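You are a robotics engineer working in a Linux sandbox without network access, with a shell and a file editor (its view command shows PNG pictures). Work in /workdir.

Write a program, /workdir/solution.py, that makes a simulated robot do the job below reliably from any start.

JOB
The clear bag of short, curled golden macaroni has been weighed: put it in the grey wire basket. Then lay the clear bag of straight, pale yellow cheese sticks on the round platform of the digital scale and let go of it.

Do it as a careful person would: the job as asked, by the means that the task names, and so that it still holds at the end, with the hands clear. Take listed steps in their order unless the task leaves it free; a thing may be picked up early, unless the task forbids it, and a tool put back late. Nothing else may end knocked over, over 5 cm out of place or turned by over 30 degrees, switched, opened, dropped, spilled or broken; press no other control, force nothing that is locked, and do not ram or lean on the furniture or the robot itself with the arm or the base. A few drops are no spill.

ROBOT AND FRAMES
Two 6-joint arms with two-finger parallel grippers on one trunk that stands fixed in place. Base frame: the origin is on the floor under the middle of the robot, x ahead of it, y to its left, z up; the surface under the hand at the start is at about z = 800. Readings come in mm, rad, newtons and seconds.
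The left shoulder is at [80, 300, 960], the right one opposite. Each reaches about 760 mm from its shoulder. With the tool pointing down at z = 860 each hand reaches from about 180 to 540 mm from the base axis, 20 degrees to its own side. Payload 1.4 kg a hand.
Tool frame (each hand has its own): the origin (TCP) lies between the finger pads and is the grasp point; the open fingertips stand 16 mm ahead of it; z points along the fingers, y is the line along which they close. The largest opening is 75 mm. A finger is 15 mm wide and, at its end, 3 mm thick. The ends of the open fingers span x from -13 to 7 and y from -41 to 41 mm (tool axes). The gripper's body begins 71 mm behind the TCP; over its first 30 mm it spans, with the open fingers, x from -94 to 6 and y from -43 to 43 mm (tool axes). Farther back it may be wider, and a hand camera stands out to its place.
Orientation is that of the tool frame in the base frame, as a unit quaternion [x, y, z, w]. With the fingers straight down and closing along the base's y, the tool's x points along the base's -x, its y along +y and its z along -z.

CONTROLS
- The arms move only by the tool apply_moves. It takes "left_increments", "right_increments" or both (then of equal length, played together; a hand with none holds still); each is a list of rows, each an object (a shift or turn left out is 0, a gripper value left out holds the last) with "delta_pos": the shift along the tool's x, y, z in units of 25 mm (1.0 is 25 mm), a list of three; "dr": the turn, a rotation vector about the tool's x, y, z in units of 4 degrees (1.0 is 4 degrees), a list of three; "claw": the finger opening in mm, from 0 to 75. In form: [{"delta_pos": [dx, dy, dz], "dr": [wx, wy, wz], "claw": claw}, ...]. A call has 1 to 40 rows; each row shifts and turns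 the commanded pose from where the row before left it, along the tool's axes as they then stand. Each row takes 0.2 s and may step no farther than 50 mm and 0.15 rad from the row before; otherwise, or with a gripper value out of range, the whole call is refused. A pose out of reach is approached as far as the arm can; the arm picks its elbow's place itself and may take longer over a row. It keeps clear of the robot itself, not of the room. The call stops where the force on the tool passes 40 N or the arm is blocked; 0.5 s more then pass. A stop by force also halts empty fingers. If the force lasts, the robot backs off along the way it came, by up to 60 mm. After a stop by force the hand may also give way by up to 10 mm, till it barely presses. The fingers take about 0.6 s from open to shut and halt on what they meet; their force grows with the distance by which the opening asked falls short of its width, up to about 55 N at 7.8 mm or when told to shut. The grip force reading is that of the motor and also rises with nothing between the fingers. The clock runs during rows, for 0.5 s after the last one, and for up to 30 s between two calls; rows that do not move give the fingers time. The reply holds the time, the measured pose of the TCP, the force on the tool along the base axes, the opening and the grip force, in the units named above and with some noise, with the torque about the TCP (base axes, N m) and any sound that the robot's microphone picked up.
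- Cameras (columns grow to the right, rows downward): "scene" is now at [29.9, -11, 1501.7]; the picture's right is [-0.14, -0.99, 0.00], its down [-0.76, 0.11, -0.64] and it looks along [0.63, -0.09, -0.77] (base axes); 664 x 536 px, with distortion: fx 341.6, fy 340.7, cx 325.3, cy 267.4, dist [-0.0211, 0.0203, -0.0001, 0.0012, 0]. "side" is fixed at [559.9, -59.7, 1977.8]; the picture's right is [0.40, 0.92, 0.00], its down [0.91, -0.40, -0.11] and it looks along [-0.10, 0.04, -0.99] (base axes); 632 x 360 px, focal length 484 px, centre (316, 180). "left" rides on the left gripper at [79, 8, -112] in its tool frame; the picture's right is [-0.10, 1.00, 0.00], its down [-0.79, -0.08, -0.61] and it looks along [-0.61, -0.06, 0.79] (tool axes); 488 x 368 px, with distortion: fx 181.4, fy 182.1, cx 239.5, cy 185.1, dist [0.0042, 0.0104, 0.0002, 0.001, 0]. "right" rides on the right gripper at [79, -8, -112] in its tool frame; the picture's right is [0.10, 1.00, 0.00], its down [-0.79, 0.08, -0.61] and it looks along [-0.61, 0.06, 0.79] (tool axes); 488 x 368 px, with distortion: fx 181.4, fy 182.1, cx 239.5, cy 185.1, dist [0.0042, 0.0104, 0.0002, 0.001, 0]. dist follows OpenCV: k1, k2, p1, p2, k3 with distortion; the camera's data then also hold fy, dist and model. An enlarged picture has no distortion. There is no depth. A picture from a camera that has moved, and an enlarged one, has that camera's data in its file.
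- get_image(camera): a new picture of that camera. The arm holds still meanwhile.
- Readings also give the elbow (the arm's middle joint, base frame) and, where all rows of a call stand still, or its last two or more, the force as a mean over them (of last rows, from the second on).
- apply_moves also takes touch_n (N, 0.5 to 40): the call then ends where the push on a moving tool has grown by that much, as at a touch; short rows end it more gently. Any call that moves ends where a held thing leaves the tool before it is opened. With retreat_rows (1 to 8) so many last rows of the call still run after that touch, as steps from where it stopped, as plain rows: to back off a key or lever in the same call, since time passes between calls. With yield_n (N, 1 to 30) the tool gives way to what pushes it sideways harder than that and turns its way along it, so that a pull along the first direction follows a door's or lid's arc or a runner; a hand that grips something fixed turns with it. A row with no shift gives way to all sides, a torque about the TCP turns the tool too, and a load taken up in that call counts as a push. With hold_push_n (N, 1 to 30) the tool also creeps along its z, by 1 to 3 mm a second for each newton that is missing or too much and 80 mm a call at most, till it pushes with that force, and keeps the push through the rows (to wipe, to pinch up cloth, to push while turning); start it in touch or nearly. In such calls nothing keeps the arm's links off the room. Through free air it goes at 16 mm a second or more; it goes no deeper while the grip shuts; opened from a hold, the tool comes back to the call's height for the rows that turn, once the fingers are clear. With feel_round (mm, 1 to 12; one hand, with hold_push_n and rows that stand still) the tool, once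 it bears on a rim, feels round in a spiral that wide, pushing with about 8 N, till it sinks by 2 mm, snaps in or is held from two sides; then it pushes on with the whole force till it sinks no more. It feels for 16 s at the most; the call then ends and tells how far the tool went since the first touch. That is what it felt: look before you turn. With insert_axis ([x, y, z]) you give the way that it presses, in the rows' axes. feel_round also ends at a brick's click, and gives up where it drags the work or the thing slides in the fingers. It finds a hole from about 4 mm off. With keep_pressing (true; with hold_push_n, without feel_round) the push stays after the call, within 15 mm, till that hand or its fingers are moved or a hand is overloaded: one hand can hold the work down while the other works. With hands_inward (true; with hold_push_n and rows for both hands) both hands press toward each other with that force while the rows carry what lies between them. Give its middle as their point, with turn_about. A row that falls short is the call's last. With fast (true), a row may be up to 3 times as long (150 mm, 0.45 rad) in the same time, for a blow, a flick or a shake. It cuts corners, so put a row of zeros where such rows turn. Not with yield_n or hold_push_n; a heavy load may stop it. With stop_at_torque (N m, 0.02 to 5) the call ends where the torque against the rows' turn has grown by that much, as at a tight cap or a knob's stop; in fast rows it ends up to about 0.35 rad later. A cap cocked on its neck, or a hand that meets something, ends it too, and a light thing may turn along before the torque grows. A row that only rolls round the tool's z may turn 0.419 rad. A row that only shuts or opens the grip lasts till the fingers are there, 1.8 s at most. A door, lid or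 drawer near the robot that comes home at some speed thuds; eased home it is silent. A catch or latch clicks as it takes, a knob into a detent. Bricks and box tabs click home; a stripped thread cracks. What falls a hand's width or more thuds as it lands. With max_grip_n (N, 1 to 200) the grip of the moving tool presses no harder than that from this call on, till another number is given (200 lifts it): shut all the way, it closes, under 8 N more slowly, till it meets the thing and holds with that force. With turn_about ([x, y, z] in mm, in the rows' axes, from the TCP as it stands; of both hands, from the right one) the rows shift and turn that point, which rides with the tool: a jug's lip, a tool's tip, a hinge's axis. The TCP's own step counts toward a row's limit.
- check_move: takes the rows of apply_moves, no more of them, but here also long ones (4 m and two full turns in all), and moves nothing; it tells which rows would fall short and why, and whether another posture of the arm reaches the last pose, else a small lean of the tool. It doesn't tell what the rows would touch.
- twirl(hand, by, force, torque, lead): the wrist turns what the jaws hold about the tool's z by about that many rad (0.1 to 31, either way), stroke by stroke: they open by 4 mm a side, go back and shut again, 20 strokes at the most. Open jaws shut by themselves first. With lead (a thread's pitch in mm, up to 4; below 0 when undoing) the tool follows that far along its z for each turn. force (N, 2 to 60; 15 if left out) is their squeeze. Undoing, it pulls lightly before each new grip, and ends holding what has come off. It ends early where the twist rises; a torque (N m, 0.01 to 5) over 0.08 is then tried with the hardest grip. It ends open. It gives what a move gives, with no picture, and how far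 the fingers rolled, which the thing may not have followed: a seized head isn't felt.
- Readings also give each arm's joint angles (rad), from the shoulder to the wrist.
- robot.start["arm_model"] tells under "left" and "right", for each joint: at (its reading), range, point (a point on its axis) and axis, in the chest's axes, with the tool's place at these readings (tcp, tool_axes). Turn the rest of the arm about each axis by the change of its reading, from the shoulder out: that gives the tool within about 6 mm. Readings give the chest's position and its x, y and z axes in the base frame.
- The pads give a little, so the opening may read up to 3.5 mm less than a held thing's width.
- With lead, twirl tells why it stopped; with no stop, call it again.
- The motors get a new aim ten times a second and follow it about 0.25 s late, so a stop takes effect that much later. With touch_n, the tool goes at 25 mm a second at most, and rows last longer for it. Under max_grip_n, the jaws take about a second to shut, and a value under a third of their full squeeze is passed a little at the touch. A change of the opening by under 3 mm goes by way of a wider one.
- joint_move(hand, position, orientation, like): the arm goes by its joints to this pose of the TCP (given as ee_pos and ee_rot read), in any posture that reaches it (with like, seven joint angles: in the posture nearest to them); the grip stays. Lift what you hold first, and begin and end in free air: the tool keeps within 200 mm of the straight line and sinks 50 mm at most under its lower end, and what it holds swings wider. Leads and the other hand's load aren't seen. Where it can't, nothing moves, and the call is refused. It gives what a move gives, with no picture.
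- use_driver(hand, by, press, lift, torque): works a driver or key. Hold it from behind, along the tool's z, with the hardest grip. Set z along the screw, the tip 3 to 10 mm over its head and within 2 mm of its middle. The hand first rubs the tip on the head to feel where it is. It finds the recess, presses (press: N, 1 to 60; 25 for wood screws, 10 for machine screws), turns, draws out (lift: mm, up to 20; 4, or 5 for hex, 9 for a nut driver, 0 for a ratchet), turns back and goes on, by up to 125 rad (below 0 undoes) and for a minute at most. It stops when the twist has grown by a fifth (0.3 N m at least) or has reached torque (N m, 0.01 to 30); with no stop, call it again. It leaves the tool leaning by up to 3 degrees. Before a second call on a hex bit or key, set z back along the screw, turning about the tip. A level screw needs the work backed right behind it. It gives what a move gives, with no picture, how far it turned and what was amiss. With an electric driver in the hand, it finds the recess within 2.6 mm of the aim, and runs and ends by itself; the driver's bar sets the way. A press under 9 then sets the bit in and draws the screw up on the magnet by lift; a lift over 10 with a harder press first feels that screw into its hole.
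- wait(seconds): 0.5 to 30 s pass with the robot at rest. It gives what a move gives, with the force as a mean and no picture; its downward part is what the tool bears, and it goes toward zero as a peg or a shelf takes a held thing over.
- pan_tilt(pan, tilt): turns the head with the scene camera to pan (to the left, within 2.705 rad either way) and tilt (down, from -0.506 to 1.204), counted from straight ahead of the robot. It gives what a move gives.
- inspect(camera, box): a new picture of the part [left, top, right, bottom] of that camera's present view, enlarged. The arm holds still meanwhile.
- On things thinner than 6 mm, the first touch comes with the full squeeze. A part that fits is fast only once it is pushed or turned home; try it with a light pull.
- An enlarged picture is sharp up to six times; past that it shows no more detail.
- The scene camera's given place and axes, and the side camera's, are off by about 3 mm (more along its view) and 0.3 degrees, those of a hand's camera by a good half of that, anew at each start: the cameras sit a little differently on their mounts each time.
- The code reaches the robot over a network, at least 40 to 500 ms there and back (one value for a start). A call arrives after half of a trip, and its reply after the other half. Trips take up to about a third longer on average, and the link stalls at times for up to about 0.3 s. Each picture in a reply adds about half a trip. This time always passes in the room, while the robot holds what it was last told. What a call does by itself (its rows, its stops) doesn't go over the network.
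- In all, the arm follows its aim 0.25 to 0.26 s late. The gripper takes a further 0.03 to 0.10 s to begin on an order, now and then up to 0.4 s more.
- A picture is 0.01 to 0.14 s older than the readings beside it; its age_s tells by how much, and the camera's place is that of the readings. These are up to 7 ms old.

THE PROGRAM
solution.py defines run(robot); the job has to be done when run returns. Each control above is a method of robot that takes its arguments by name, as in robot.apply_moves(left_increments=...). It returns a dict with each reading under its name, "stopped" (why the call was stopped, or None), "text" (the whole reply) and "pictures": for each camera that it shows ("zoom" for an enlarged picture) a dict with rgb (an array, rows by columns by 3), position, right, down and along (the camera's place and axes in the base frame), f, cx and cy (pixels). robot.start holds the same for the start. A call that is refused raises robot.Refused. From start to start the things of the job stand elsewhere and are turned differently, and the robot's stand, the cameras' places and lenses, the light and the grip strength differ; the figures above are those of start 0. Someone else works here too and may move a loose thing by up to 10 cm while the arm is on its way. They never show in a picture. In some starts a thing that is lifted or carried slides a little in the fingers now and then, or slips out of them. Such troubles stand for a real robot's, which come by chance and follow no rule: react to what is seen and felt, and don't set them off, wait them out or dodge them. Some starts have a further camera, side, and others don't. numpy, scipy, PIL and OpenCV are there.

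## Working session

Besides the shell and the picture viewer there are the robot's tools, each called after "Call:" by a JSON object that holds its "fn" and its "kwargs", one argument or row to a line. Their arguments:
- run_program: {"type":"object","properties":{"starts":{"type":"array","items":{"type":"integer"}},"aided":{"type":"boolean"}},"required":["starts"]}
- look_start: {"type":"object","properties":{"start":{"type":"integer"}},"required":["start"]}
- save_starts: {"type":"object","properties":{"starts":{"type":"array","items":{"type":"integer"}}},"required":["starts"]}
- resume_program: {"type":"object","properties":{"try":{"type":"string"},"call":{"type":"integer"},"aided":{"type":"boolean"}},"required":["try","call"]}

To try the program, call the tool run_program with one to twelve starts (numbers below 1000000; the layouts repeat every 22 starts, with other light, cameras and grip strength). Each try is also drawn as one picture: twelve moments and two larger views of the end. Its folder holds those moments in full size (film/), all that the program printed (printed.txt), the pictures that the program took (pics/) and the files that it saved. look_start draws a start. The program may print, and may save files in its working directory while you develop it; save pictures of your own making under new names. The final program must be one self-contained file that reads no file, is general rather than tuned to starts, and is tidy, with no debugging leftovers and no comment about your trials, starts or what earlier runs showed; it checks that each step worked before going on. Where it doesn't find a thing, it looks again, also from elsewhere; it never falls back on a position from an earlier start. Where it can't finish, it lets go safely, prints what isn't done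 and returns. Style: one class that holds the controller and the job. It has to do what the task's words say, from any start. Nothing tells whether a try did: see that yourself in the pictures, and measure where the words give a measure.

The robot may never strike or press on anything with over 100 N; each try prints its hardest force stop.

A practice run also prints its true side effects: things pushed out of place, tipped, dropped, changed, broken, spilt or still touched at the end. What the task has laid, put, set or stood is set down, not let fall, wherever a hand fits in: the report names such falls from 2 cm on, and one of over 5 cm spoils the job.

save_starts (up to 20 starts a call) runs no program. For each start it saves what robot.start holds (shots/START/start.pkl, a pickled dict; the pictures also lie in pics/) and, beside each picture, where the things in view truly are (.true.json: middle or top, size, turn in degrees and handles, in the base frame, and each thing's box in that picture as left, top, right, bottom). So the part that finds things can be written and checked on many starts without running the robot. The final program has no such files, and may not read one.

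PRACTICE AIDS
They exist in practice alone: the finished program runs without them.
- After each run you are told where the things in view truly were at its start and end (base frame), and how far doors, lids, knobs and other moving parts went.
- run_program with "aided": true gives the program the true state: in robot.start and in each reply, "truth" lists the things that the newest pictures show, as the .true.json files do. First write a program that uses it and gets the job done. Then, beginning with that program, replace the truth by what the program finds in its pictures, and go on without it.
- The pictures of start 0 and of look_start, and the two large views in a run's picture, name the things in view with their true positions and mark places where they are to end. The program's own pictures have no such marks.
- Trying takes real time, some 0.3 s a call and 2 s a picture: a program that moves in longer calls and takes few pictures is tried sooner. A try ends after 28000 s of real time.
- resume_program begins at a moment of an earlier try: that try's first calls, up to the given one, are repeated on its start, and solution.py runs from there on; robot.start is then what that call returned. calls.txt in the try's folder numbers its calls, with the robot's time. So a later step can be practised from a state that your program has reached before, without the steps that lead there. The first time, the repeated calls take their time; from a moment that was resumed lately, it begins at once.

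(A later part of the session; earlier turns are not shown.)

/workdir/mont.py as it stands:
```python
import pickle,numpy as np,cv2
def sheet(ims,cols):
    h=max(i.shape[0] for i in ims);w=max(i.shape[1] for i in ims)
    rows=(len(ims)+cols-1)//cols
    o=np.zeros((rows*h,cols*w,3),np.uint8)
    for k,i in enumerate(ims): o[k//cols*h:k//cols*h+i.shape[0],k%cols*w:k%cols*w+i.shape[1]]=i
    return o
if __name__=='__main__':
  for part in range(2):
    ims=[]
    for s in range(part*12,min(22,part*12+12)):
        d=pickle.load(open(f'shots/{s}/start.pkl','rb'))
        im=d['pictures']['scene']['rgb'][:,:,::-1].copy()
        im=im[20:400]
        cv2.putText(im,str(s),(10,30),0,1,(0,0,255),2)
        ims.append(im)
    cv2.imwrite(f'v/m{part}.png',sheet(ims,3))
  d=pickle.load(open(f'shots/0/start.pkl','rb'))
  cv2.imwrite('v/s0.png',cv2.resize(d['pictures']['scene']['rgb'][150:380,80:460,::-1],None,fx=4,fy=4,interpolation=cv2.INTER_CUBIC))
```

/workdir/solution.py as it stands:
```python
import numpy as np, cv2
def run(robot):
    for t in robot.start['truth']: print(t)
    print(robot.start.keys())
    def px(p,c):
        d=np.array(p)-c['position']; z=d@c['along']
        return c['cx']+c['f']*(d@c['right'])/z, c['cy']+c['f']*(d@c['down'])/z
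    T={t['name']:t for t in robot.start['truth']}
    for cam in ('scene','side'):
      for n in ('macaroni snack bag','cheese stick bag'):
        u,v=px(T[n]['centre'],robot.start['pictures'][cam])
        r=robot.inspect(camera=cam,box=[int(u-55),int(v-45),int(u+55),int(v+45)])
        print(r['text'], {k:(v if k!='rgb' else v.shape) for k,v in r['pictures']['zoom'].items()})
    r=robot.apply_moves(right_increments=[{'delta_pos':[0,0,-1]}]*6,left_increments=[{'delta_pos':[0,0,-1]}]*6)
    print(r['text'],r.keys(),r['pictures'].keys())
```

Call:
{"fn": "run_program", "kwargs": {
  "starts": [0],
  "aided": true
}}

```text
start 0: the program ran to its end; ended at 2 s after 5 calls; force stops 0; side effects: none; picture: runs/003_start0/film.png
truly, at the start (base frame, mm): macaroni snack bag middle [565.0, 59.0, 851.0], turned -90.0 degrees; delivery basket middle [510.0, -180.0, 875.0], turned 0.0 degrees; cheese stick bag middle [680.0, 353.0, 813.0], turned 51.0 degrees; round scale platform middle [550.0, 50.0, 831.0], turned -90.0 degrees; round flowered jar middle [569.0, -568.0, 886.0], turned 110.0 degrees; bucket lid middle [572.0, -572.0, 981.0], turned -90.0 degrees; power key middle [450.0, 31.0, 826.0], slid to -0.0 (shut 0.0, open 2.0); digital scale middle [520.0, 50.0, 814.0], turned -90.0 degrees; see-through lid middle [663.0, -391.0, 806.0], turned -42.0 degrees; tare key middle [450.0, 8.0, 826.0], slid to -0.0 (shut 0.0, open 2.0); cracker crumb middle [745.0, -326.0, 803.0], turned -90.0 degrees; spiral cracker middle [771.0, -347.0, 878.0], turned -118.0 degrees; spiral cracker middle [778.0, -375.0, 870.0], turned -113.0 degrees; label backing middle [764.0, 149.0, 808.0], turned -30.0 degrees; snack label middle [765.0, 147.0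, 809.0], turned -80.0 degrees; spiral cracker middle [784.0, -362.0, 899.0], turned -104.0 degrees
truly, at the end (base frame, mm): macaroni snack bag middle [565.0, 59.0, 851.0], turned -90.0 degrees; delivery basket middle [510.0, -180.0, 875.0], turned 0.0 degrees; cheese stick bag middle [680.0, 353.0, 813.0], turned 51.0 degrees; round scale platform middle [550.0, 50.0, 831.0], turned -90.0 degrees; bucket lid middle [572.0, -572.0, 981.0], turned -90.0 degrees; round flowered jar middle [569.0, -568.0, 886.0], turned 110.0 degrees; power key middle [450.0, 31.0, 826.0], slid to -0.0 (shut 0.0, open 2.0); digital scale middle [520.0, 50.0, 814.0], turned -90.0 degrees; see-through lid middle [663.0, -391.0, 806.0], turned -42.0 degrees; tare key middle [450.0, 8.0, 826.0], slid to -0.0 (shut 0.0, open 2.0); spiral cracker middle [771.0, -347.0, 878.0], turned -118.0 degrees; spiral cracker middle [778.0, -375.0, 870.0], turned -113.0 degrees; spiral cracker middle [784.0, -362.0, 899.0], turned -104.0 degrees; spiral cracker middle [789.0, -399.0, 893.0], turned 24.0 degrees; cracker crumb middle [745.0, -326.0, 803.0], turned -90.0 degrees; spiral cracker middle [803.0, -378.0, 906.0], turned -138.0 degrees
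truly, parts that move: power key slides from 0 (shut) to 2 (open) mm: -0 at the start, -0 to -0 on the way, -0 at the end; tare key slides from 0 (shut) to 2 (open) mm: -0 at the start, -0 to -0 on the way, -0 at the end
array([ 0.6318, -0.0911, -0.7697]), 'f': 2016.5, 'cx': 1349.6, 'cy': 306.1, 'age_s': 0.045, 'rgb': (536, 664, 3)}
4.00 times; it has an f, cx and cy of its own {'position': array([ 559.9,  -59.7, 1977.8]), 'right': array([0.3992, 0.9169, 0.    ]), 'down': array([ 0.9111, -0.3967, -0.1124]), 'along': array([-0.103 ,  0.0449, -0.9937]), 'f': 1934.1, 'cx': 128.0, 'cy': 36.0, 'age_s': 0.107, 'rgb': (360, 632, 3)}
4.00 times; it has an f, cx and cy of its own {'position': array([ 559.9,  -59.7, 1977.8]), 'right': array([0.3992, 0.9169, 0.    ]), 'down': array([ 0.9111, -0.3967, -0.1124]), 'along': array([-0.103 ,  0.0449, -0.9937]), 'f': 1934.1, 'cx': -392.0, 'cy': 56.0, 'age_s': 0.083, 'rgb': (360, 632, 3)}
time_s: 2.2
left_ee_pos: [396.2, 302.2, 1010.7]
left_ee_rot: [0.002, 1.0, 0.003, 0.003]
left_ft_force: [-4.9, 0.0, -2.1]
left_moment: [0.01, -0.06, -0.04]
left_finger_gap: 74.9
left_finger_force: 0.0
left_joint angles: [-0.003, 0.436, 0.0, 1.166, 1.532, 1.576, -0.005]
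left_elbow: [192.7, 301.6, 1198.8]
left hand out of reach, approached as far as the arm can: row 6 (row 6: joint 4 at its end (1 is at the shoulder); short by 26.0 mm and 0.0 rad)
right_ee_pos: [378.7, -409.0, 1010.0]
right_ee_rot: [-0.003, 1.0, -0.003, 0.0]
right_ft_force: [-7.4, 3.0, -4.6]
right_moment: [-0.01, -0.03, -0.04]
right_finger_gap: 75.3
right_finger_force: 0.1
right_joint angles: [-0.29, 0.435, 0.0, 1.175, 1.531, 1.576, -0.295]
right_elbow: [188.5, -337.7, 1202.3]
right hand out of reach, approached as far as the arm can: row 6 (row 6: joint 4 at its end (1 is at the shoulder); short by 14.0 mm and 0.0 rad)
left joints allow a turn about the tool's z of: [2.094, -2.094]
right joints allow a turn about the tool's z of: [2.443, -1.745]
chest position: [-0.1, 0.1, 960.0]
chest axes: [[1.0, 0.0, 0.0], [0.0, 1.0, 0.0], [0.0, 0.0, 1.0]]
head pan, tilt: [-0.143, 0.878] dict_keys(['stopped', 'text', 'time_s', 'left_ee_pos', 'left_ee_rot', 'left_ft_force', 'left_moment', 'left_finger_gap', 'left_finger_force', 'left_joint angles', 'left_elbow', 'left hand out of reach, approached as far as the arm can', 'right_ee_pos', 'right_ee_rot', 'right_ft_force', 'right_moment', 'right_finger_gap', 'right_finger_force', 'right_joint angles', 'right_elbow', 'right hand out of reach, approached as far as the arm can', "left joints allow a turn about the tool's z of", "right joints allow a turn about the tool's z of", 'chest position', 'chest axes', 'head pan, tilt', 'truth', 'pictures']) dict_keys([])
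```

```bash
cd /workdir; ls runs/003_start0 runs/003_start0/*/; python3 -c "
import cv2,glob
from mont import sheet
f=sorted(glob.glob('runs/003_start0/pics/*zoom*.png'));print(f)
cv2.imwrite('v/z.png',sheet([cv2.imread(x) for x in f],2))"; head -c 3000 runs/003_start0/printed.txt
```

```text
runs/003_start0:
calls.txt
film
film.png
pics
printed.txt
solution.py

runs/003_start0/film/:
00_0s.png
01_0s.png
02_0s.png
03_0s.png
04_0s.png
05_0s.png
06_2s.png
07_2s.png
08_2s.png
09_2s.png
10_2s.png
11_2s.png

runs/003_start0/pics/:
000_left.json
000_left.png
000_right.json
000_right.png
000_scene.json
000_scene.png
000_side.json
000_side.png
001_zoom.json
001_zoom.png
002_zoom.json
002_zoom.png
003_zoom.json
003_zoom.png
004_zoom.json
004_zoom.png
['runs/003_start0/pics/001_zoom.png', 'runs/003_start0/pics/002_zoom.png', 'runs/003_start0/pics/003_zoom.png', 'runs/003_start0/pics/004_zoom.png']
{'name': 'macaroni snack bag', 'centre': [565.0, 59.0, 851.0], 'size': [124.0, 136.0, 30.0], 'yaw': -90.0, 'tilt': 0, 'foot_top_z': [836.0, 866.0]}
{'name': 'delivery basket', 'centre': [510.0, -180.0, 875.0], 'size': [300.0, 220.0, 150.0], 'yaw': 0.0, 'tilt': 0, 'foot_top_z': [800.0, 950.0]}
{'name': 'cheese stick bag', 'centre': [680.0, 353.0, 813.0], 'size': [126.0, 127.0, 26.0], 'yaw': 51.0, 'tilt': 0, 'foot_top_z': [800.0, 826.0]}
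{'name': 'round scale platform', 'centre': [550.0, 50.0, 831.0], 'size': [117.0, 117.0, 9.0], 'yaw': -90.0, 'tilt': 0, 'foot_top_z': [827.0, 836.0]}
{'name': 'round flowered jar', 'centre': [569.0, -568.0, 886.0], 'size': [172.0, 172.0, 172.0], 'yaw': 110.0, 'tilt': 0, 'foot_top_z': [800.0, 972.0]}
{'name': 'bucket lid', 'centre': [572.0, -572.0, 981.0], 'size': [259.0, 259.0, 42.0], 'yaw': -90.0, 'tilt': 0, 'foot_top_z': [960.0, 1002.0], 'handles': [[572.0, -572.0, 996.0]]}
{'name': 'power key', 'centre': [450.0, 31.0, 826.0], 'handles': [[450.0, 31.0, 828.0]], 'moves': 'slides', 'axis': [0.0, 0.0, -1.0], 'now': -0.0, 'shut_open': [0.0, 2.0]}
{'name': 'digital scale', 'centre': [520.0, 50.0, 814.0], 'size': [124.0, 190.0, 29.0], 'yaw': -90.0, 'tilt': 0, 'foot_top_z': [800.0, 829.0]}
{'name': 'see-through lid', 'centre': [663.0, -391.0, 806.0], 'size': [161.0, 161.0, 13.0], 'yaw': -42.0, 'tilt': 0, 'foot_top_z': [800.0, 813.0]}
{'name': 'tare key', 'centre': [450.0, 8.0, 826.0], 'handles': [[450.0, 8.0, 828.0]], 'moves': 'slides', 'axis': [0.0, 0.0, -1.0], 'now': -0.0, 'shut_open': [0.0, 2.0]}
{'name': 'cracker crumb', 'centre': [745.0, -326.0, 803.0], 'size': [21.0, 17.0, 7.0], 'yaw': -90.0, 'tilt': 3, 'foot_top_z': [799.0, 807.0]}
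{'name': 'spiral cracker', 'centre': [771.0, -347.0, 878.0], 'size': [55.0, 40.0, 6.0], 'yaw': -118.0, 'tilt': 131, 'foot_top_z': [860.0, 896.0]}
{'name': 'spiral cracker', 'centre': [778.0, -375.0, 870.0], 'size': [50.0, 41.0, 7.0], 'yaw': -113.0, 'tilt': 109, 'foot_top_z': [840.0, 901.0]}
{'name': 'label backing', 'centre': [764.0, 149.0, 808.0], 'size': [36.0, 36.0, 0.0], 'yaw': -30.0, 'tilt': 180, 'foot_top_z': [808.0, 809.0]}
{'name': 'snack label', 'centre': [765.0, 147.0, 809.0], 'size': [32.0, 32.0, 0.0], 'yaw': -80.0, 'tilt': 0, 'foot_top_z': [809.0, 810.0]}
{'name': 'spiral cracker', 'centre': [784.0, -362.0, 899.0], 'size': [52.0, 39.0, 6.0], 'yaw': -104.0, 'tilt': 28, 'foot_top_z': [882.0, 917.0]}
dict_keys(['stopped', 'text', 'time_s', 'left_ee_pos', 'left_ee_rot', 'left_ft_force', 'left_moment', 'left_finger_gap', 'left_finger_force', 'left_joint angles', 'left_elbow', 'right_ee_pos', 'right_ee_rot', 'right_ft_force', 'right_moment', 'right_finger_gap', 'right_finger_force', 'right_joint angles', 'right_elbow', 'chest position', 'chest axes', 'head pan, tilt', 'truth', 'pictures', 'arm_model'])
5.92 times; it has an f, cx and cy of its own {'position': array([  29.9,  -11. , 1501.7]), 'right': array([-0.1427, -0.9898,  0.    ]), 'down': array([-0.7618,  0.1099, -0.6384]), 
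```

View /workdir/v/z.png

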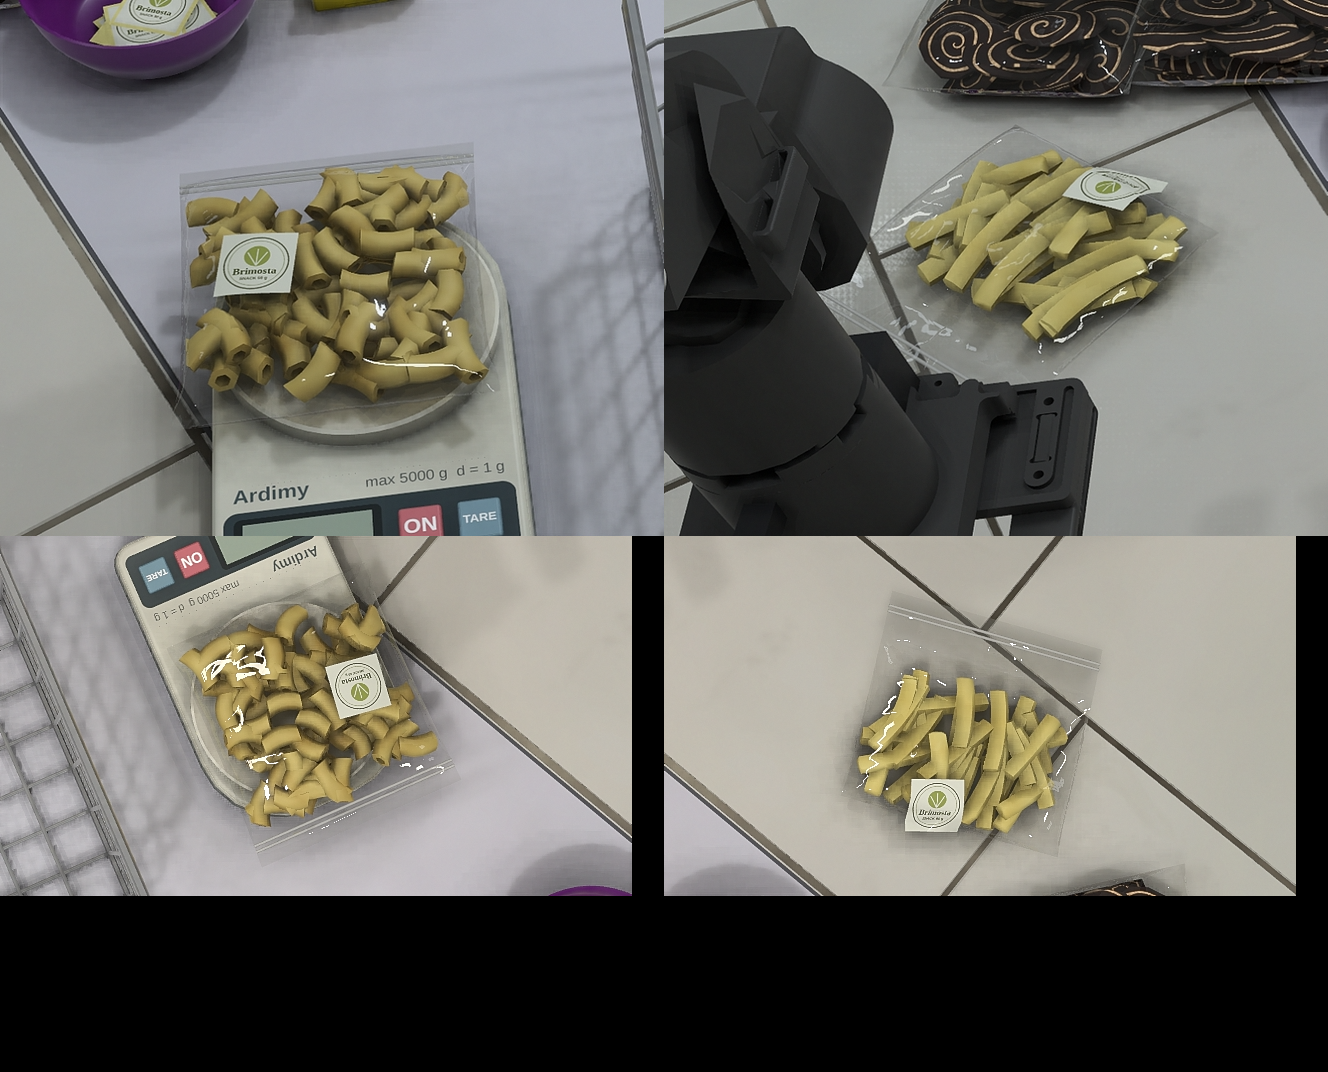

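```bash
cd /workdir; cat > lib.py <<'E'
import numpy as np, cv2
from scipy.spatial.transform import Rotation as Rot, Slerp
np.set_printoptions(precision=1,suppress=True,linewidth=160)
def ori(az,tilt,roll=0):
    R0=np.diag([-1.,1,-1])
    return Rot.from_euler('z',az,degrees=True).as_matrix()@Rot.from_euler('y',-tilt,degrees=True).as_matrix()@R0@Rot.from_euler('z',roll,degrees=True).as_matrix()
class C:
    def __init__(s,robot):
        s.robot=robot; s.r=robot.start; s.cams=dict(robot.start.get('pictures',{}))
        s.truth={}; s.take(robot.start)
        s.cmd={h:s.pose(h) for h in ('left','right')}
    def take(s,r):
        if 'left_ee_pos' in r: s.r=r
        for t in r.get('truth',[]): s.truth[t['name']]=t
        for k,v in r.get('pictures',{}).items(): s.cams[k]=v
        return r
    def pose(s,h): return np.array(s.r[h+'_ee_pos'],float),Rot.from_quat(s.r[h+'_ee_rot']).as_matrix()
    def rep(s,h,tag=''):
        p,R=s.pose(h); pc,Rc=s.cmd[h]
        ex=[l for l in s.r['text'].split('\n') if not l.split(':')[0] in ('time_s','chest position','chest axes','head pan, tilt') and not l.startswith(('left_','right_','left joints','right joints'))]
        print(f"[{s.r['time_s']:.1f}] {tag} {h} p{p} err{p-pc} rot{np.degrees(Rot.from_matrix(R@Rc.T).as_rotvec())} F{np.array(s.r[h+'_ft_force'])} gap {s.r[h+'_finger_gap']} gf {s.r[h+'_finger_force']} stop {s.r['stopped']}",ex)
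    def rows(s,h,p,R,step=30,rstep=.12,claw=None):
        p0,R0=s.cmd[h]; rv=Rot.from_matrix(R0.T@R).as_rotvec()
        n=max(1,int(np.ceil(max(np.linalg.norm(p-p0)/step,np.linalg.norm(rv)/rstep))))
        out=[]
        for i in range(n):
            Ri=R0@Rot.from_rotvec(rv*i/n).as_matrix()
            row={'delta_pos':(Ri.T@(p-p0)/n/25).tolist(),'dr':(np.degrees(rv/n)/4).tolist()}
            if claw is not None: row['claw']=claw
            out.append(row)
        s.cmd[h]=(np.array(p,float),R)
        return out
    def go(s,h,p,R=None,step=30,claw=None,tag='',**kw):
        R=s.cmd[h][1] if R is None else R
        rows=s.rows(h,np.array(p,float),R,step,claw=claw)
        for i in range(0,len(rows),40):
            r=s.take(s.robot.apply_moves(**{h+'_increments':rows[i:i+40]},**kw))
            if r['stopped']: break
        s.rep(h,tag)
        if r['stopped']: s.cmd[h]=s.pose(h)
        return r
    def claw(s,h,w,n=3,**kw):
        r=s.take(s.robot.apply_moves(**{h+'_increments':[{'claw':w}]*n},**kw)); s.rep(h,'claw'); return r
    def px(s,p,c):
        c=s.cams[c] if isinstance(c,str) else c
        d=np.array(p)-c['position']; z=d@c['along']
        return np.array([c['cx']+c['f']*(d@c['right'])/z, c['cy']+c['f']*(d@c['down'])/z])
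    def zoom(s,cam,p,mm=130):
        c=s.cams[cam]; u,v=s.px(p,c); w=mm*c['f']/((np.array(p)-c['position'])@c['along']); H,W=c['rgb'].shape[:2]; h=w*H/W
        return s.take(s.robot.inspect(camera=cam,box=[int(max(0,u-w)),int(max(0,v-h)),int(min(W,u+w)),int(min(H,v+h))]))['pictures']['zoom']
    def pic(s,cam): return s.take(s.robot.get_image(camera=cam))['pictures'][cam]
    def tr(s,*names):
        for k,t in s.truth.items():
            if any(k.startswith(n) for n in names): print('    ',{a:b for a,b in t.items() if a!='box'})
E
cat > e1.py <<'E'
def run(robot):
    c=C(robot); h='left'
    b=np.array(c.truth['cheese stick bag']['centre'])
    c.go(h,[400,300,930])
    az=np.degrees(np.arctan2(b[1]-300,b[0]-60))
    R=ori(az,15)
    c.go(h,b+[0,0,80],R)
    c.pic('left'); c.zoom('scene',b)
    c.go(h,b+[0,0,45],R)
    c.go(h,b+[0,0,-15],R,step=4,touch_n=8,tag='touch')
    c.pic('left'); c.zoom('scene',b); c.tr('chee')
    c.claw(h,0,5,hold_push_n=8)
    c.pic('left'); c.zoom('scene',b); c.tr('chee')
    c.go(h,c.pose(h)[0]+[0,0,80],R,step=10)
    c.pic('left'); c.zoom('scene',b); c.tr('chee')
E
cat lib.py e1.py > solution.py
cat > show.py <<'E'
import cv2,glob,sys
from mont import sheet
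run=sys.argv[1] if len(sys.argv)>1 and sys.argv[1]!='-' else sorted(glob.glob('runs/*'))[-1]
f=[x for x in sorted(glob.glob(run+'/pics/*.png')) if '/000_' not in x]
if len(sys.argv)>2: f=eval('f['+sys.argv[2]+']') if ':' in sys.argv[2] else [f[int(i)] for i in sys.argv[2].split(',')]
ims=[]
for x in f:
    im=cv2.imread(x); im=cv2.resize(im,(498,int(im.shape[0]*498/im.shape[1])),interpolation=cv2.INTER_AREA)
    cv2.putText(im,x.split('/')[-1],(5,18),0,.6,(0,0,255),2); ims.append(im)
cv2.imwrite('v/z.png',sheet(ims,4 if len(ims)>6 else 3 if len(ims)>4 else 2)); print(run,len(f))
E
```

```text
(no output)
```

Call:
{"fn": "run_program", "kwargs": {
  "starts": [1],
  "aided": true
}}

```text
start 1: the program ran to its end; ended at 16 s after 14 calls; force stops 0; side effects: stick bag is still touched; picture: runs/004_start1/film.png
truly, at the start (base frame, mm): macaroni snack bag middle [565.0, -41.0, 851.0], turned -90.0 degrees; delivery basket middle [510.0, -280.0, 875.0], turned 0.0 degrees; cheese stick bag middle [504.0, 193.0, 813.0], turned 63.0 degrees; round scale platform middle [550.0, -50.0, 831.0], turned -90.0 degrees; tare key middle [450.0, -92.0, 826.0], slid to -0.0 (shut 0.0, open 2.0); power key middle [450.0, -69.0, 826.0], slid to -0.0 (shut 0.0, open 2.0); digital scale middle [520.0, -50.0, 814.0], turned -90.0 degrees; spiral cracker middle [711.0, -265.0, 816.0], turned -80.0 degrees; see-through lid middle [663.0, -491.0, 806.0], turned -42.0 degrees; spiral cracker middle [733.0, -262.0, 823.0], turned 29.0 degrees; spiral cracker middle [758.0, -311.0, 816.0], turned -5.0 degrees; spiral cracker middle [762.0, -285.0, 821.0], turned -20.0 degrees; spiral cracker middle [762.0, -261.0, 816.0], turned 10.0 degrees; spiral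 cracker middle [786.0, -279.0, 827.0], turned 5.0 degrees; spiral cracker middle [771.0, -447.0, 878.0], turned -118.0 degrees; round flowered jar middle [569.0, -668.0, 886.0], turned 110.0 degrees
truly, at the end (base frame, mm): macaroni snack bag middle [565.0, -41.0, 851.0], turned -90.0 degrees; delivery basket middle [510.0, -280.0, 875.0], turned 0.0 degrees; cheese stick bag middle [520.0, 187.0, 875.0]; round scale platform middle [550.0, -50.0, 831.0], turned -90.0 degrees; tare key middle [450.0, -92.0, 826.0], slid to -0.0 (shut 0.0, open 2.0); power key middle [450.0, -69.0, 826.0], slid to -0.0 (shut 0.0, open 2.0); digital scale middle [520.0, -50.0, 814.0], turned -90.0 degrees; snack label middle [765.0, 47.0, 809.0], turned -80.0 degrees; label bowl middle [772.0, 43.0, 822.0], turned -90.0 degrees; snack label middle [776.0, 41.0, 810.0], turned -112.0 degrees; label backing middle [776.0, 41.0, 810.0], turned -112.0 degrees; spiral cracker middle [711.0, -265.0, 816.0], turned -80.0 degrees; see-through lid middle [663.0, -491.0, 806.0], turned -42.0 degrees; cracker bag middle [869.0, 151.0, 821.0], turned -96.0 degrees; spiral cracker middle [733.0, -262.0, 823.0], turned 29.0 degrees; cracker bag middle [877.0, 254.0, 819.0], turned -101.0 degrees
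truly, parts that move: tare key slides from 0 (shut) to 2 (open) mm: -0 at the start, -0 to -0 on the way, -0 at the end; power key slides from 0 (shut) to 2 (open) mm: -0 at the start, -0 to -0 on the way, -0 at the end; second bag cabinet drawer slides from 0 (shut) to 455 (open) mm: 0 at the start, 0 to 0 on the way, 0 at the end
[1.0]  left p[398.1 301.3 925.5] err[-1.9  1.3 -4.5] rot[-0.   0.6 -0.1] F[-2.3  1.3 -1.9] gap 75.0 gf 0.1 stop None []
[3.0]  left p[502.2 193.3 896.1] err[-1.8  0.3  3.1] rot[-0.1  0.3  0.3] F[-10.5   2.2  -2.3] gap 75.0 gf 0.0 stop None []
[4.4]  left p[504.8 191.8 865.8] err[ 0.8 -1.2  7.8] rot[-0.3 -0.5  0.2] F[ 2.1 -0.3  1.6] gap 75.0 gf 0.1 stop None []
[8.0] touch left p[511.4 191.4 820.4] err[ 7.4 -1.6 22.4] rot[-0.7 -2.1  0.1] F[-0.5  0.2  7.6] gap 74.7 gf 0.1 stop None []
     {'name': 'cheese stick bag', 'centre': [512.0, 188.0, 814.0], 'corners': [[588.0, 225.0, 808.0], [483.0, 279.0, 819.0], [423.0, 163.0, 828.0], [530.0, 105.0, 815.0]], 'top_z': 831.0}
[12.4] claw left p[519.9 191.8 817.8] err[15.9 -1.2 19.8] rot[-0.4 -3.7 -0.2] F[-5.8  1.3 10.8] gap 3.4 gf 50.8 stop None []
     {'name': 'cheese stick bag', 'centre': [520.0, 187.0, 817.0], 'corners': [[569.0, 243.0, 811.0], [484.0, 249.0, 830.0], [459.0, 147.0, 850.0], [570.0, 149.0, 821.0]], 'top_z': 853.0}
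[15.7]  left p[519.7 190.8 878.2] err[ -0.2  -1.  -19.6] rot[ 0.2  1.  -0.1] F[-0.5 -0.1 -2.1] gap 2.1 gf 51.0 stop None []
     {'name': 'cheese stick bag', 'centre': [520.0, 187.0, 875.0], 'corners': [[584.0, 232.0, 872.0], [493.0, 249.0, 900.0], [446.0, 156.0, 898.0], [562.0, 141.0, 877.0]], 'top_z': 903.0}
```

```bash
cd /workdir; python3 show.py; cat $(ls -d runs/*|tail -1)/printed.txt
```

```text
runs/004_start1 8
[1.0]  left p[398.1 301.3 925.5] err[-1.9  1.3 -4.5] rot[-0.   0.6 -0.1] F[-2.3  1.3 -1.9] gap 75.0 gf 0.1 stop None []
[3.0]  left p[502.2 193.3 896.1] err[-1.8  0.3  3.1] rot[-0.1  0.3  0.3] F[-10.5   2.2  -2.3] gap 75.0 gf 0.0 stop None []
[4.4]  left p[504.8 191.8 865.8] err[ 0.8 -1.2  7.8] rot[-0.3 -0.5  0.2] F[ 2.1 -0.3  1.6] gap 75.0 gf 0.1 stop None []
[8.0] touch left p[511.4 191.4 820.4] err[ 7.4 -1.6 22.4] rot[-0.7 -2.1  0.1] F[-0.5  0.2  7.6] gap 74.7 gf 0.1 stop None []
     {'name': 'cheese stick bag', 'centre': [512.0, 188.0, 814.0], 'corners': [[588.0, 225.0, 808.0], [483.0, 279.0, 819.0], [423.0, 163.0, 828.0], [530.0, 105.0, 815.0]], 'top_z': 831.0}
[12.4] claw left p[519.9 191.8 817.8] err[15.9 -1.2 19.8] rot[-0.4 -3.7 -0.2] F[-5.8  1.3 10.8] gap 3.4 gf 50.8 stop None []
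     {'name': 'cheese stick bag', 'centre': [520.0, 187.0, 817.0], 'corners': [[569.0, 243.0, 811.0], [484.0, 249.0, 830.0], [459.0, 147.0, 850.0], [570.0, 149.0, 821.0]], 'top_z': 853.0}
[15.7]  left p[519.7 190.8 878.2] err[ -0.2  -1.  -19.6] rot[ 0.2  1.  -0.1] F[-0.5 -0.1 -2.1] gap 2.1 gf 51.0 stop None []
     {'name': 'cheese stick bag', 'centre': [520.0, 187.0, 875.0], 'corners': [[584.0, 232.0, 872.0], [493.0, 249.0, 900.0], [446.0, 156.0, 898.0], [562.0, 141.0, 877.0]], 'top_z': 903.0}
```

View /workdir/v/z.png

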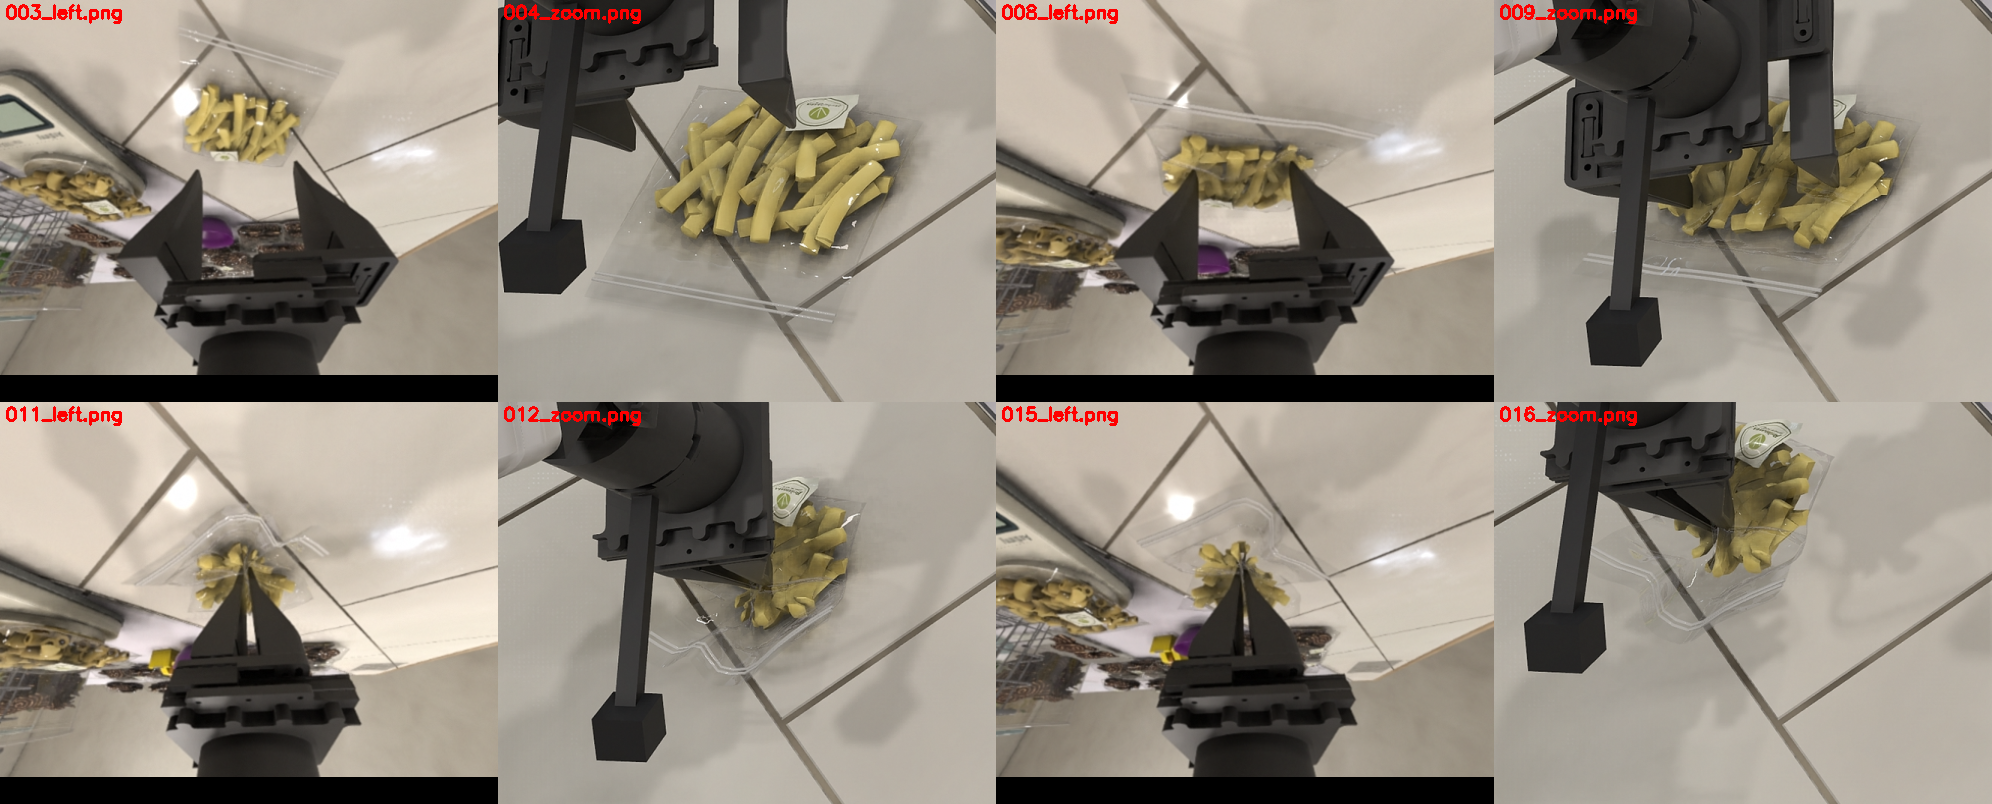

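```bash
cd /workdir; cat > e2.py <<'E'
def run(robot):
    c=C(robot); h='left'
    c.go(h,[400,300,990])
    cam=c.cams['scene']['position']
    import pickle
    out=[]
    for roll in (0,90,-90):
        R=ori(0,80,roll)
        c.go(h,[640,250,1060],R)
        p,Rm=c.pose(h)
        z=c.zoom('scene',p-100*Rm[:,2],190); out.append((p,Rm,z,c.r['left_finger_gap']))
        z=c.zoom('side',p-100*Rm[:,2],250); out.append((p,Rm,z,c.r['left_finger_gap']))
    c.claw(h,0,5,max_grip_n=20)
    c.claw(h,75,5)
    c.claw(h,0,5,max_grip_n=10)
    c.claw(h,75,5)
    c.claw(h,0,5,max_grip_n=200)
    pickle.dump(out,open('hand.pkl','wb'))
E
cat lib.py e2.py > solution.py
```

```text
(no output)
```

Call:
{"fn": "run_program", "kwargs": {
  "starts": [1],
  "aided": true
}}

```text
start 1: the program ran to its end; ended at 34 s after 15 calls; force stops 0; side effects: none; picture: runs/005_start1/film.png
truly, at the start (base frame, mm): macaroni snack bag middle [565.0, -41.0, 851.0], turned -90.0 degrees; delivery basket middle [510.0, -280.0, 875.0], turned 0.0 degrees; cheese stick bag middle [504.0, 193.0, 813.0], turned 63.0 degrees; round scale platform middle [550.0, -50.0, 831.0], turned -90.0 degrees; tare key middle [450.0, -92.0, 826.0], slid to -0.0 (shut 0.0, open 2.0); power key middle [450.0, -69.0, 826.0], slid to -0.0 (shut 0.0, open 2.0); digital scale middle [520.0, -50.0, 814.0], turned -90.0 degrees; spiral cracker middle [711.0, -265.0, 816.0], turned -80.0 degrees; see-through lid middle [663.0, -491.0, 806.0], turned -42.0 degrees; spiral cracker middle [733.0, -262.0, 823.0], turned 29.0 degrees; spiral cracker middle [758.0, -311.0, 816.0], turned -5.0 degrees; spiral cracker middle [762.0, -285.0, 821.0], turned -20.0 degrees; spiral cracker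 middle [762.0, -261.0, 816.0], turned 10.0 degrees; spiral cracker middle [786.0, -279.0, 827.0], turned 5.0 degrees; spiral cracker middle [771.0, -447.0, 878.0], turned -118.0 degrees; round flowered jar middle [569.0, -668.0, 886.0], turned 110.0 degrees
truly, at the end (base frame, mm): macaroni snack bag middle [565.0, -41.0, 851.0], turned -90.0 degrees; delivery basket middle [510.0, -280.0, 875.0], turned 0.0 degrees; cheese stick bag middle [504.0, 193.0, 813.0], turned 63.0 degrees; round scale platform middle [550.0, -50.0, 831.0], turned -90.0 degrees; tare key middle [450.0, -92.0, 826.0], slid to -0.0 (shut 0.0, open 2.0); power key middle [450.0, -69.0, 826.0], slid to -0.0 (shut 0.0, open 2.0); digital scale middle [520.0, -50.0, 814.0], turned -90.0 degrees; spiral cracker middle [711.0, -265.0, 816.0], turned -80.0 degrees; see-through lid middle [663.0, -491.0, 806.0], turned -42.0 degrees; spiral cracker middle [733.0, -262.0, 823.0], turned 29.0 degrees; cracker bag middle [907.0, 190.0, 861.0], turned -99.0 degrees; cracker bag middle [877.0, 254.0, 819.0], turned -101.0 degrees; cracker bag middle [869.0, 151.0, 821.0], turned -96.0 degrees; spiral cracker middle [758.0, -311.0, 816.0], turned -5.0 degrees; spiral cracker middle [762.0, -285.0, 821.0], turned -20.0 degrees; label bowl middle [772.0, 43.0, 822.0], turned -90.0 degrees
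truly, parts that move: tare key slides from 0 (shut) to 2 (open) mm: -0 at the start, -0 to -0 on the way, -0 at the end; power key slides from 0 (shut) to 2 (open) mm: -0 at the start, -0 to -0 on the way, -0 at the end
[1.4]  left p[398.8 301.  987.4] err[-1.2  1.  -2.6] rot[-0.1  0.3 -0.1] F[ 1.7  1.8 -0.2] gap 75.0 gf 0.1 stop None []
[4.4]  left p[ 639.1  249.6 1063.9] err[-0.9 -0.4  3.9] rot[-0.4 -0.  -0.3] F[-3.4  1.7  0.9] gap 75.0 gf 0.0 stop None []
[8.3]  left p[ 640.2  250.2 1066.4] err[0.2 0.2 6.4] rot[-0.5 -0.4 -0. ] F[0.7 0.8 1.9] gap 75.0 gf 0.1 stop None []
[14.9]  left p[ 639.5  248.6 1067.3] err[-0.5 -1.4  7.3] rot[ 0.4 -0.4 -0.1] F[-0.4  0.   0.8] gap 75.0 gf 0.0 stop None []
[20.3] claw left p[ 639.7  249.5 1066.9] err[-0.3 -0.5  6.9] rot[ 0.2 -0.7 -0. ] F[-0.9 -0.7  0.9] gap 0.0 gf 8.3 stop None []
[22.7] claw left p[ 639.7  249.6 1066.6] err[-0.3 -0.4  6.6] rot[ 0.2 -0.7 -0. ] F[-0.8 -0.6  1.8] gap 74.9 gf 0.1 stop None []
[29.0] claw left p[ 639.6  249.9 1066. ] err[-0.4 -0.1  6. ] rot[ 0.2 -0.6 -0. ] F[-0.4 -0.1  1.2] gap 0.3 gf 0.0 stop None []
[31.2] claw left p[ 639.5  249.5 1065.8] err[-0.5 -0.5  5.8] rot[ 0.1 -0.6 -0. ] F[-0.2 -1.2  1.1] gap 74.7 gf 0.0 stop None []
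[33.5] claw left p[ 639.5  249.6 1065.6] err[-0.5 -0.4  5.6] rot[ 0.1 -0.6 -0. ] F[-0.3 -0.2  1.2] gap 0.0 gf 39.5 stop None []
```

```bash
cd /workdir; ls $(ls -d runs/*|tail -1); cat > ov.py <<'E'
import pickle,glob,cv2,numpy as np
from mont import sheet
o=pickle.load(open(sorted(glob.glob('runs/*/**/hand.pkl',recursive=True))[-1],'rb'))
ims=[]
for p,R,c,g in o:
    im=c['rgb'][:,:,::-1].copy(); im=(255*(im/255.)**.6).astype(np.uint8)
    def px(t):
        d=p+R@np.array(t,float)-c['position']; z=d@c['along']
        return (int(c['cx']+c['f']*(d@c['right'])/z), int(c['cy']+c['f']*(d@c['down'])/z)), c['f']/z
    for t in [(-3,39,16),(-3,-39,16),(0,0,0)]: cv2.circle(im,px(t)[0],3,(0,0,255),-1)
    q,s=px((79,8,-112)); cv2.circle(im,q,int(25*s),(0,255,0),1)
    q,s=px((-44,0,-166)); cv2.circle(im,q,int(40*s),(0,255,0),1)
    for z in (-71,-101):
        cv2.polylines(im,[np.array([px((x,y,z))[0] for x,y in [(-94,-43),(-94,43),(6,43),(6,-43)]])],True,(0,255,255),1)
    ims.append(im)
cv2.imwrite('v/z.png',sheet(ims[0::2]+ims[1::2],3))
E
python3 ov.py
```

```text
calls.txt
film
film.png
hand.pkl
pics
printed.txt
solution.py
```

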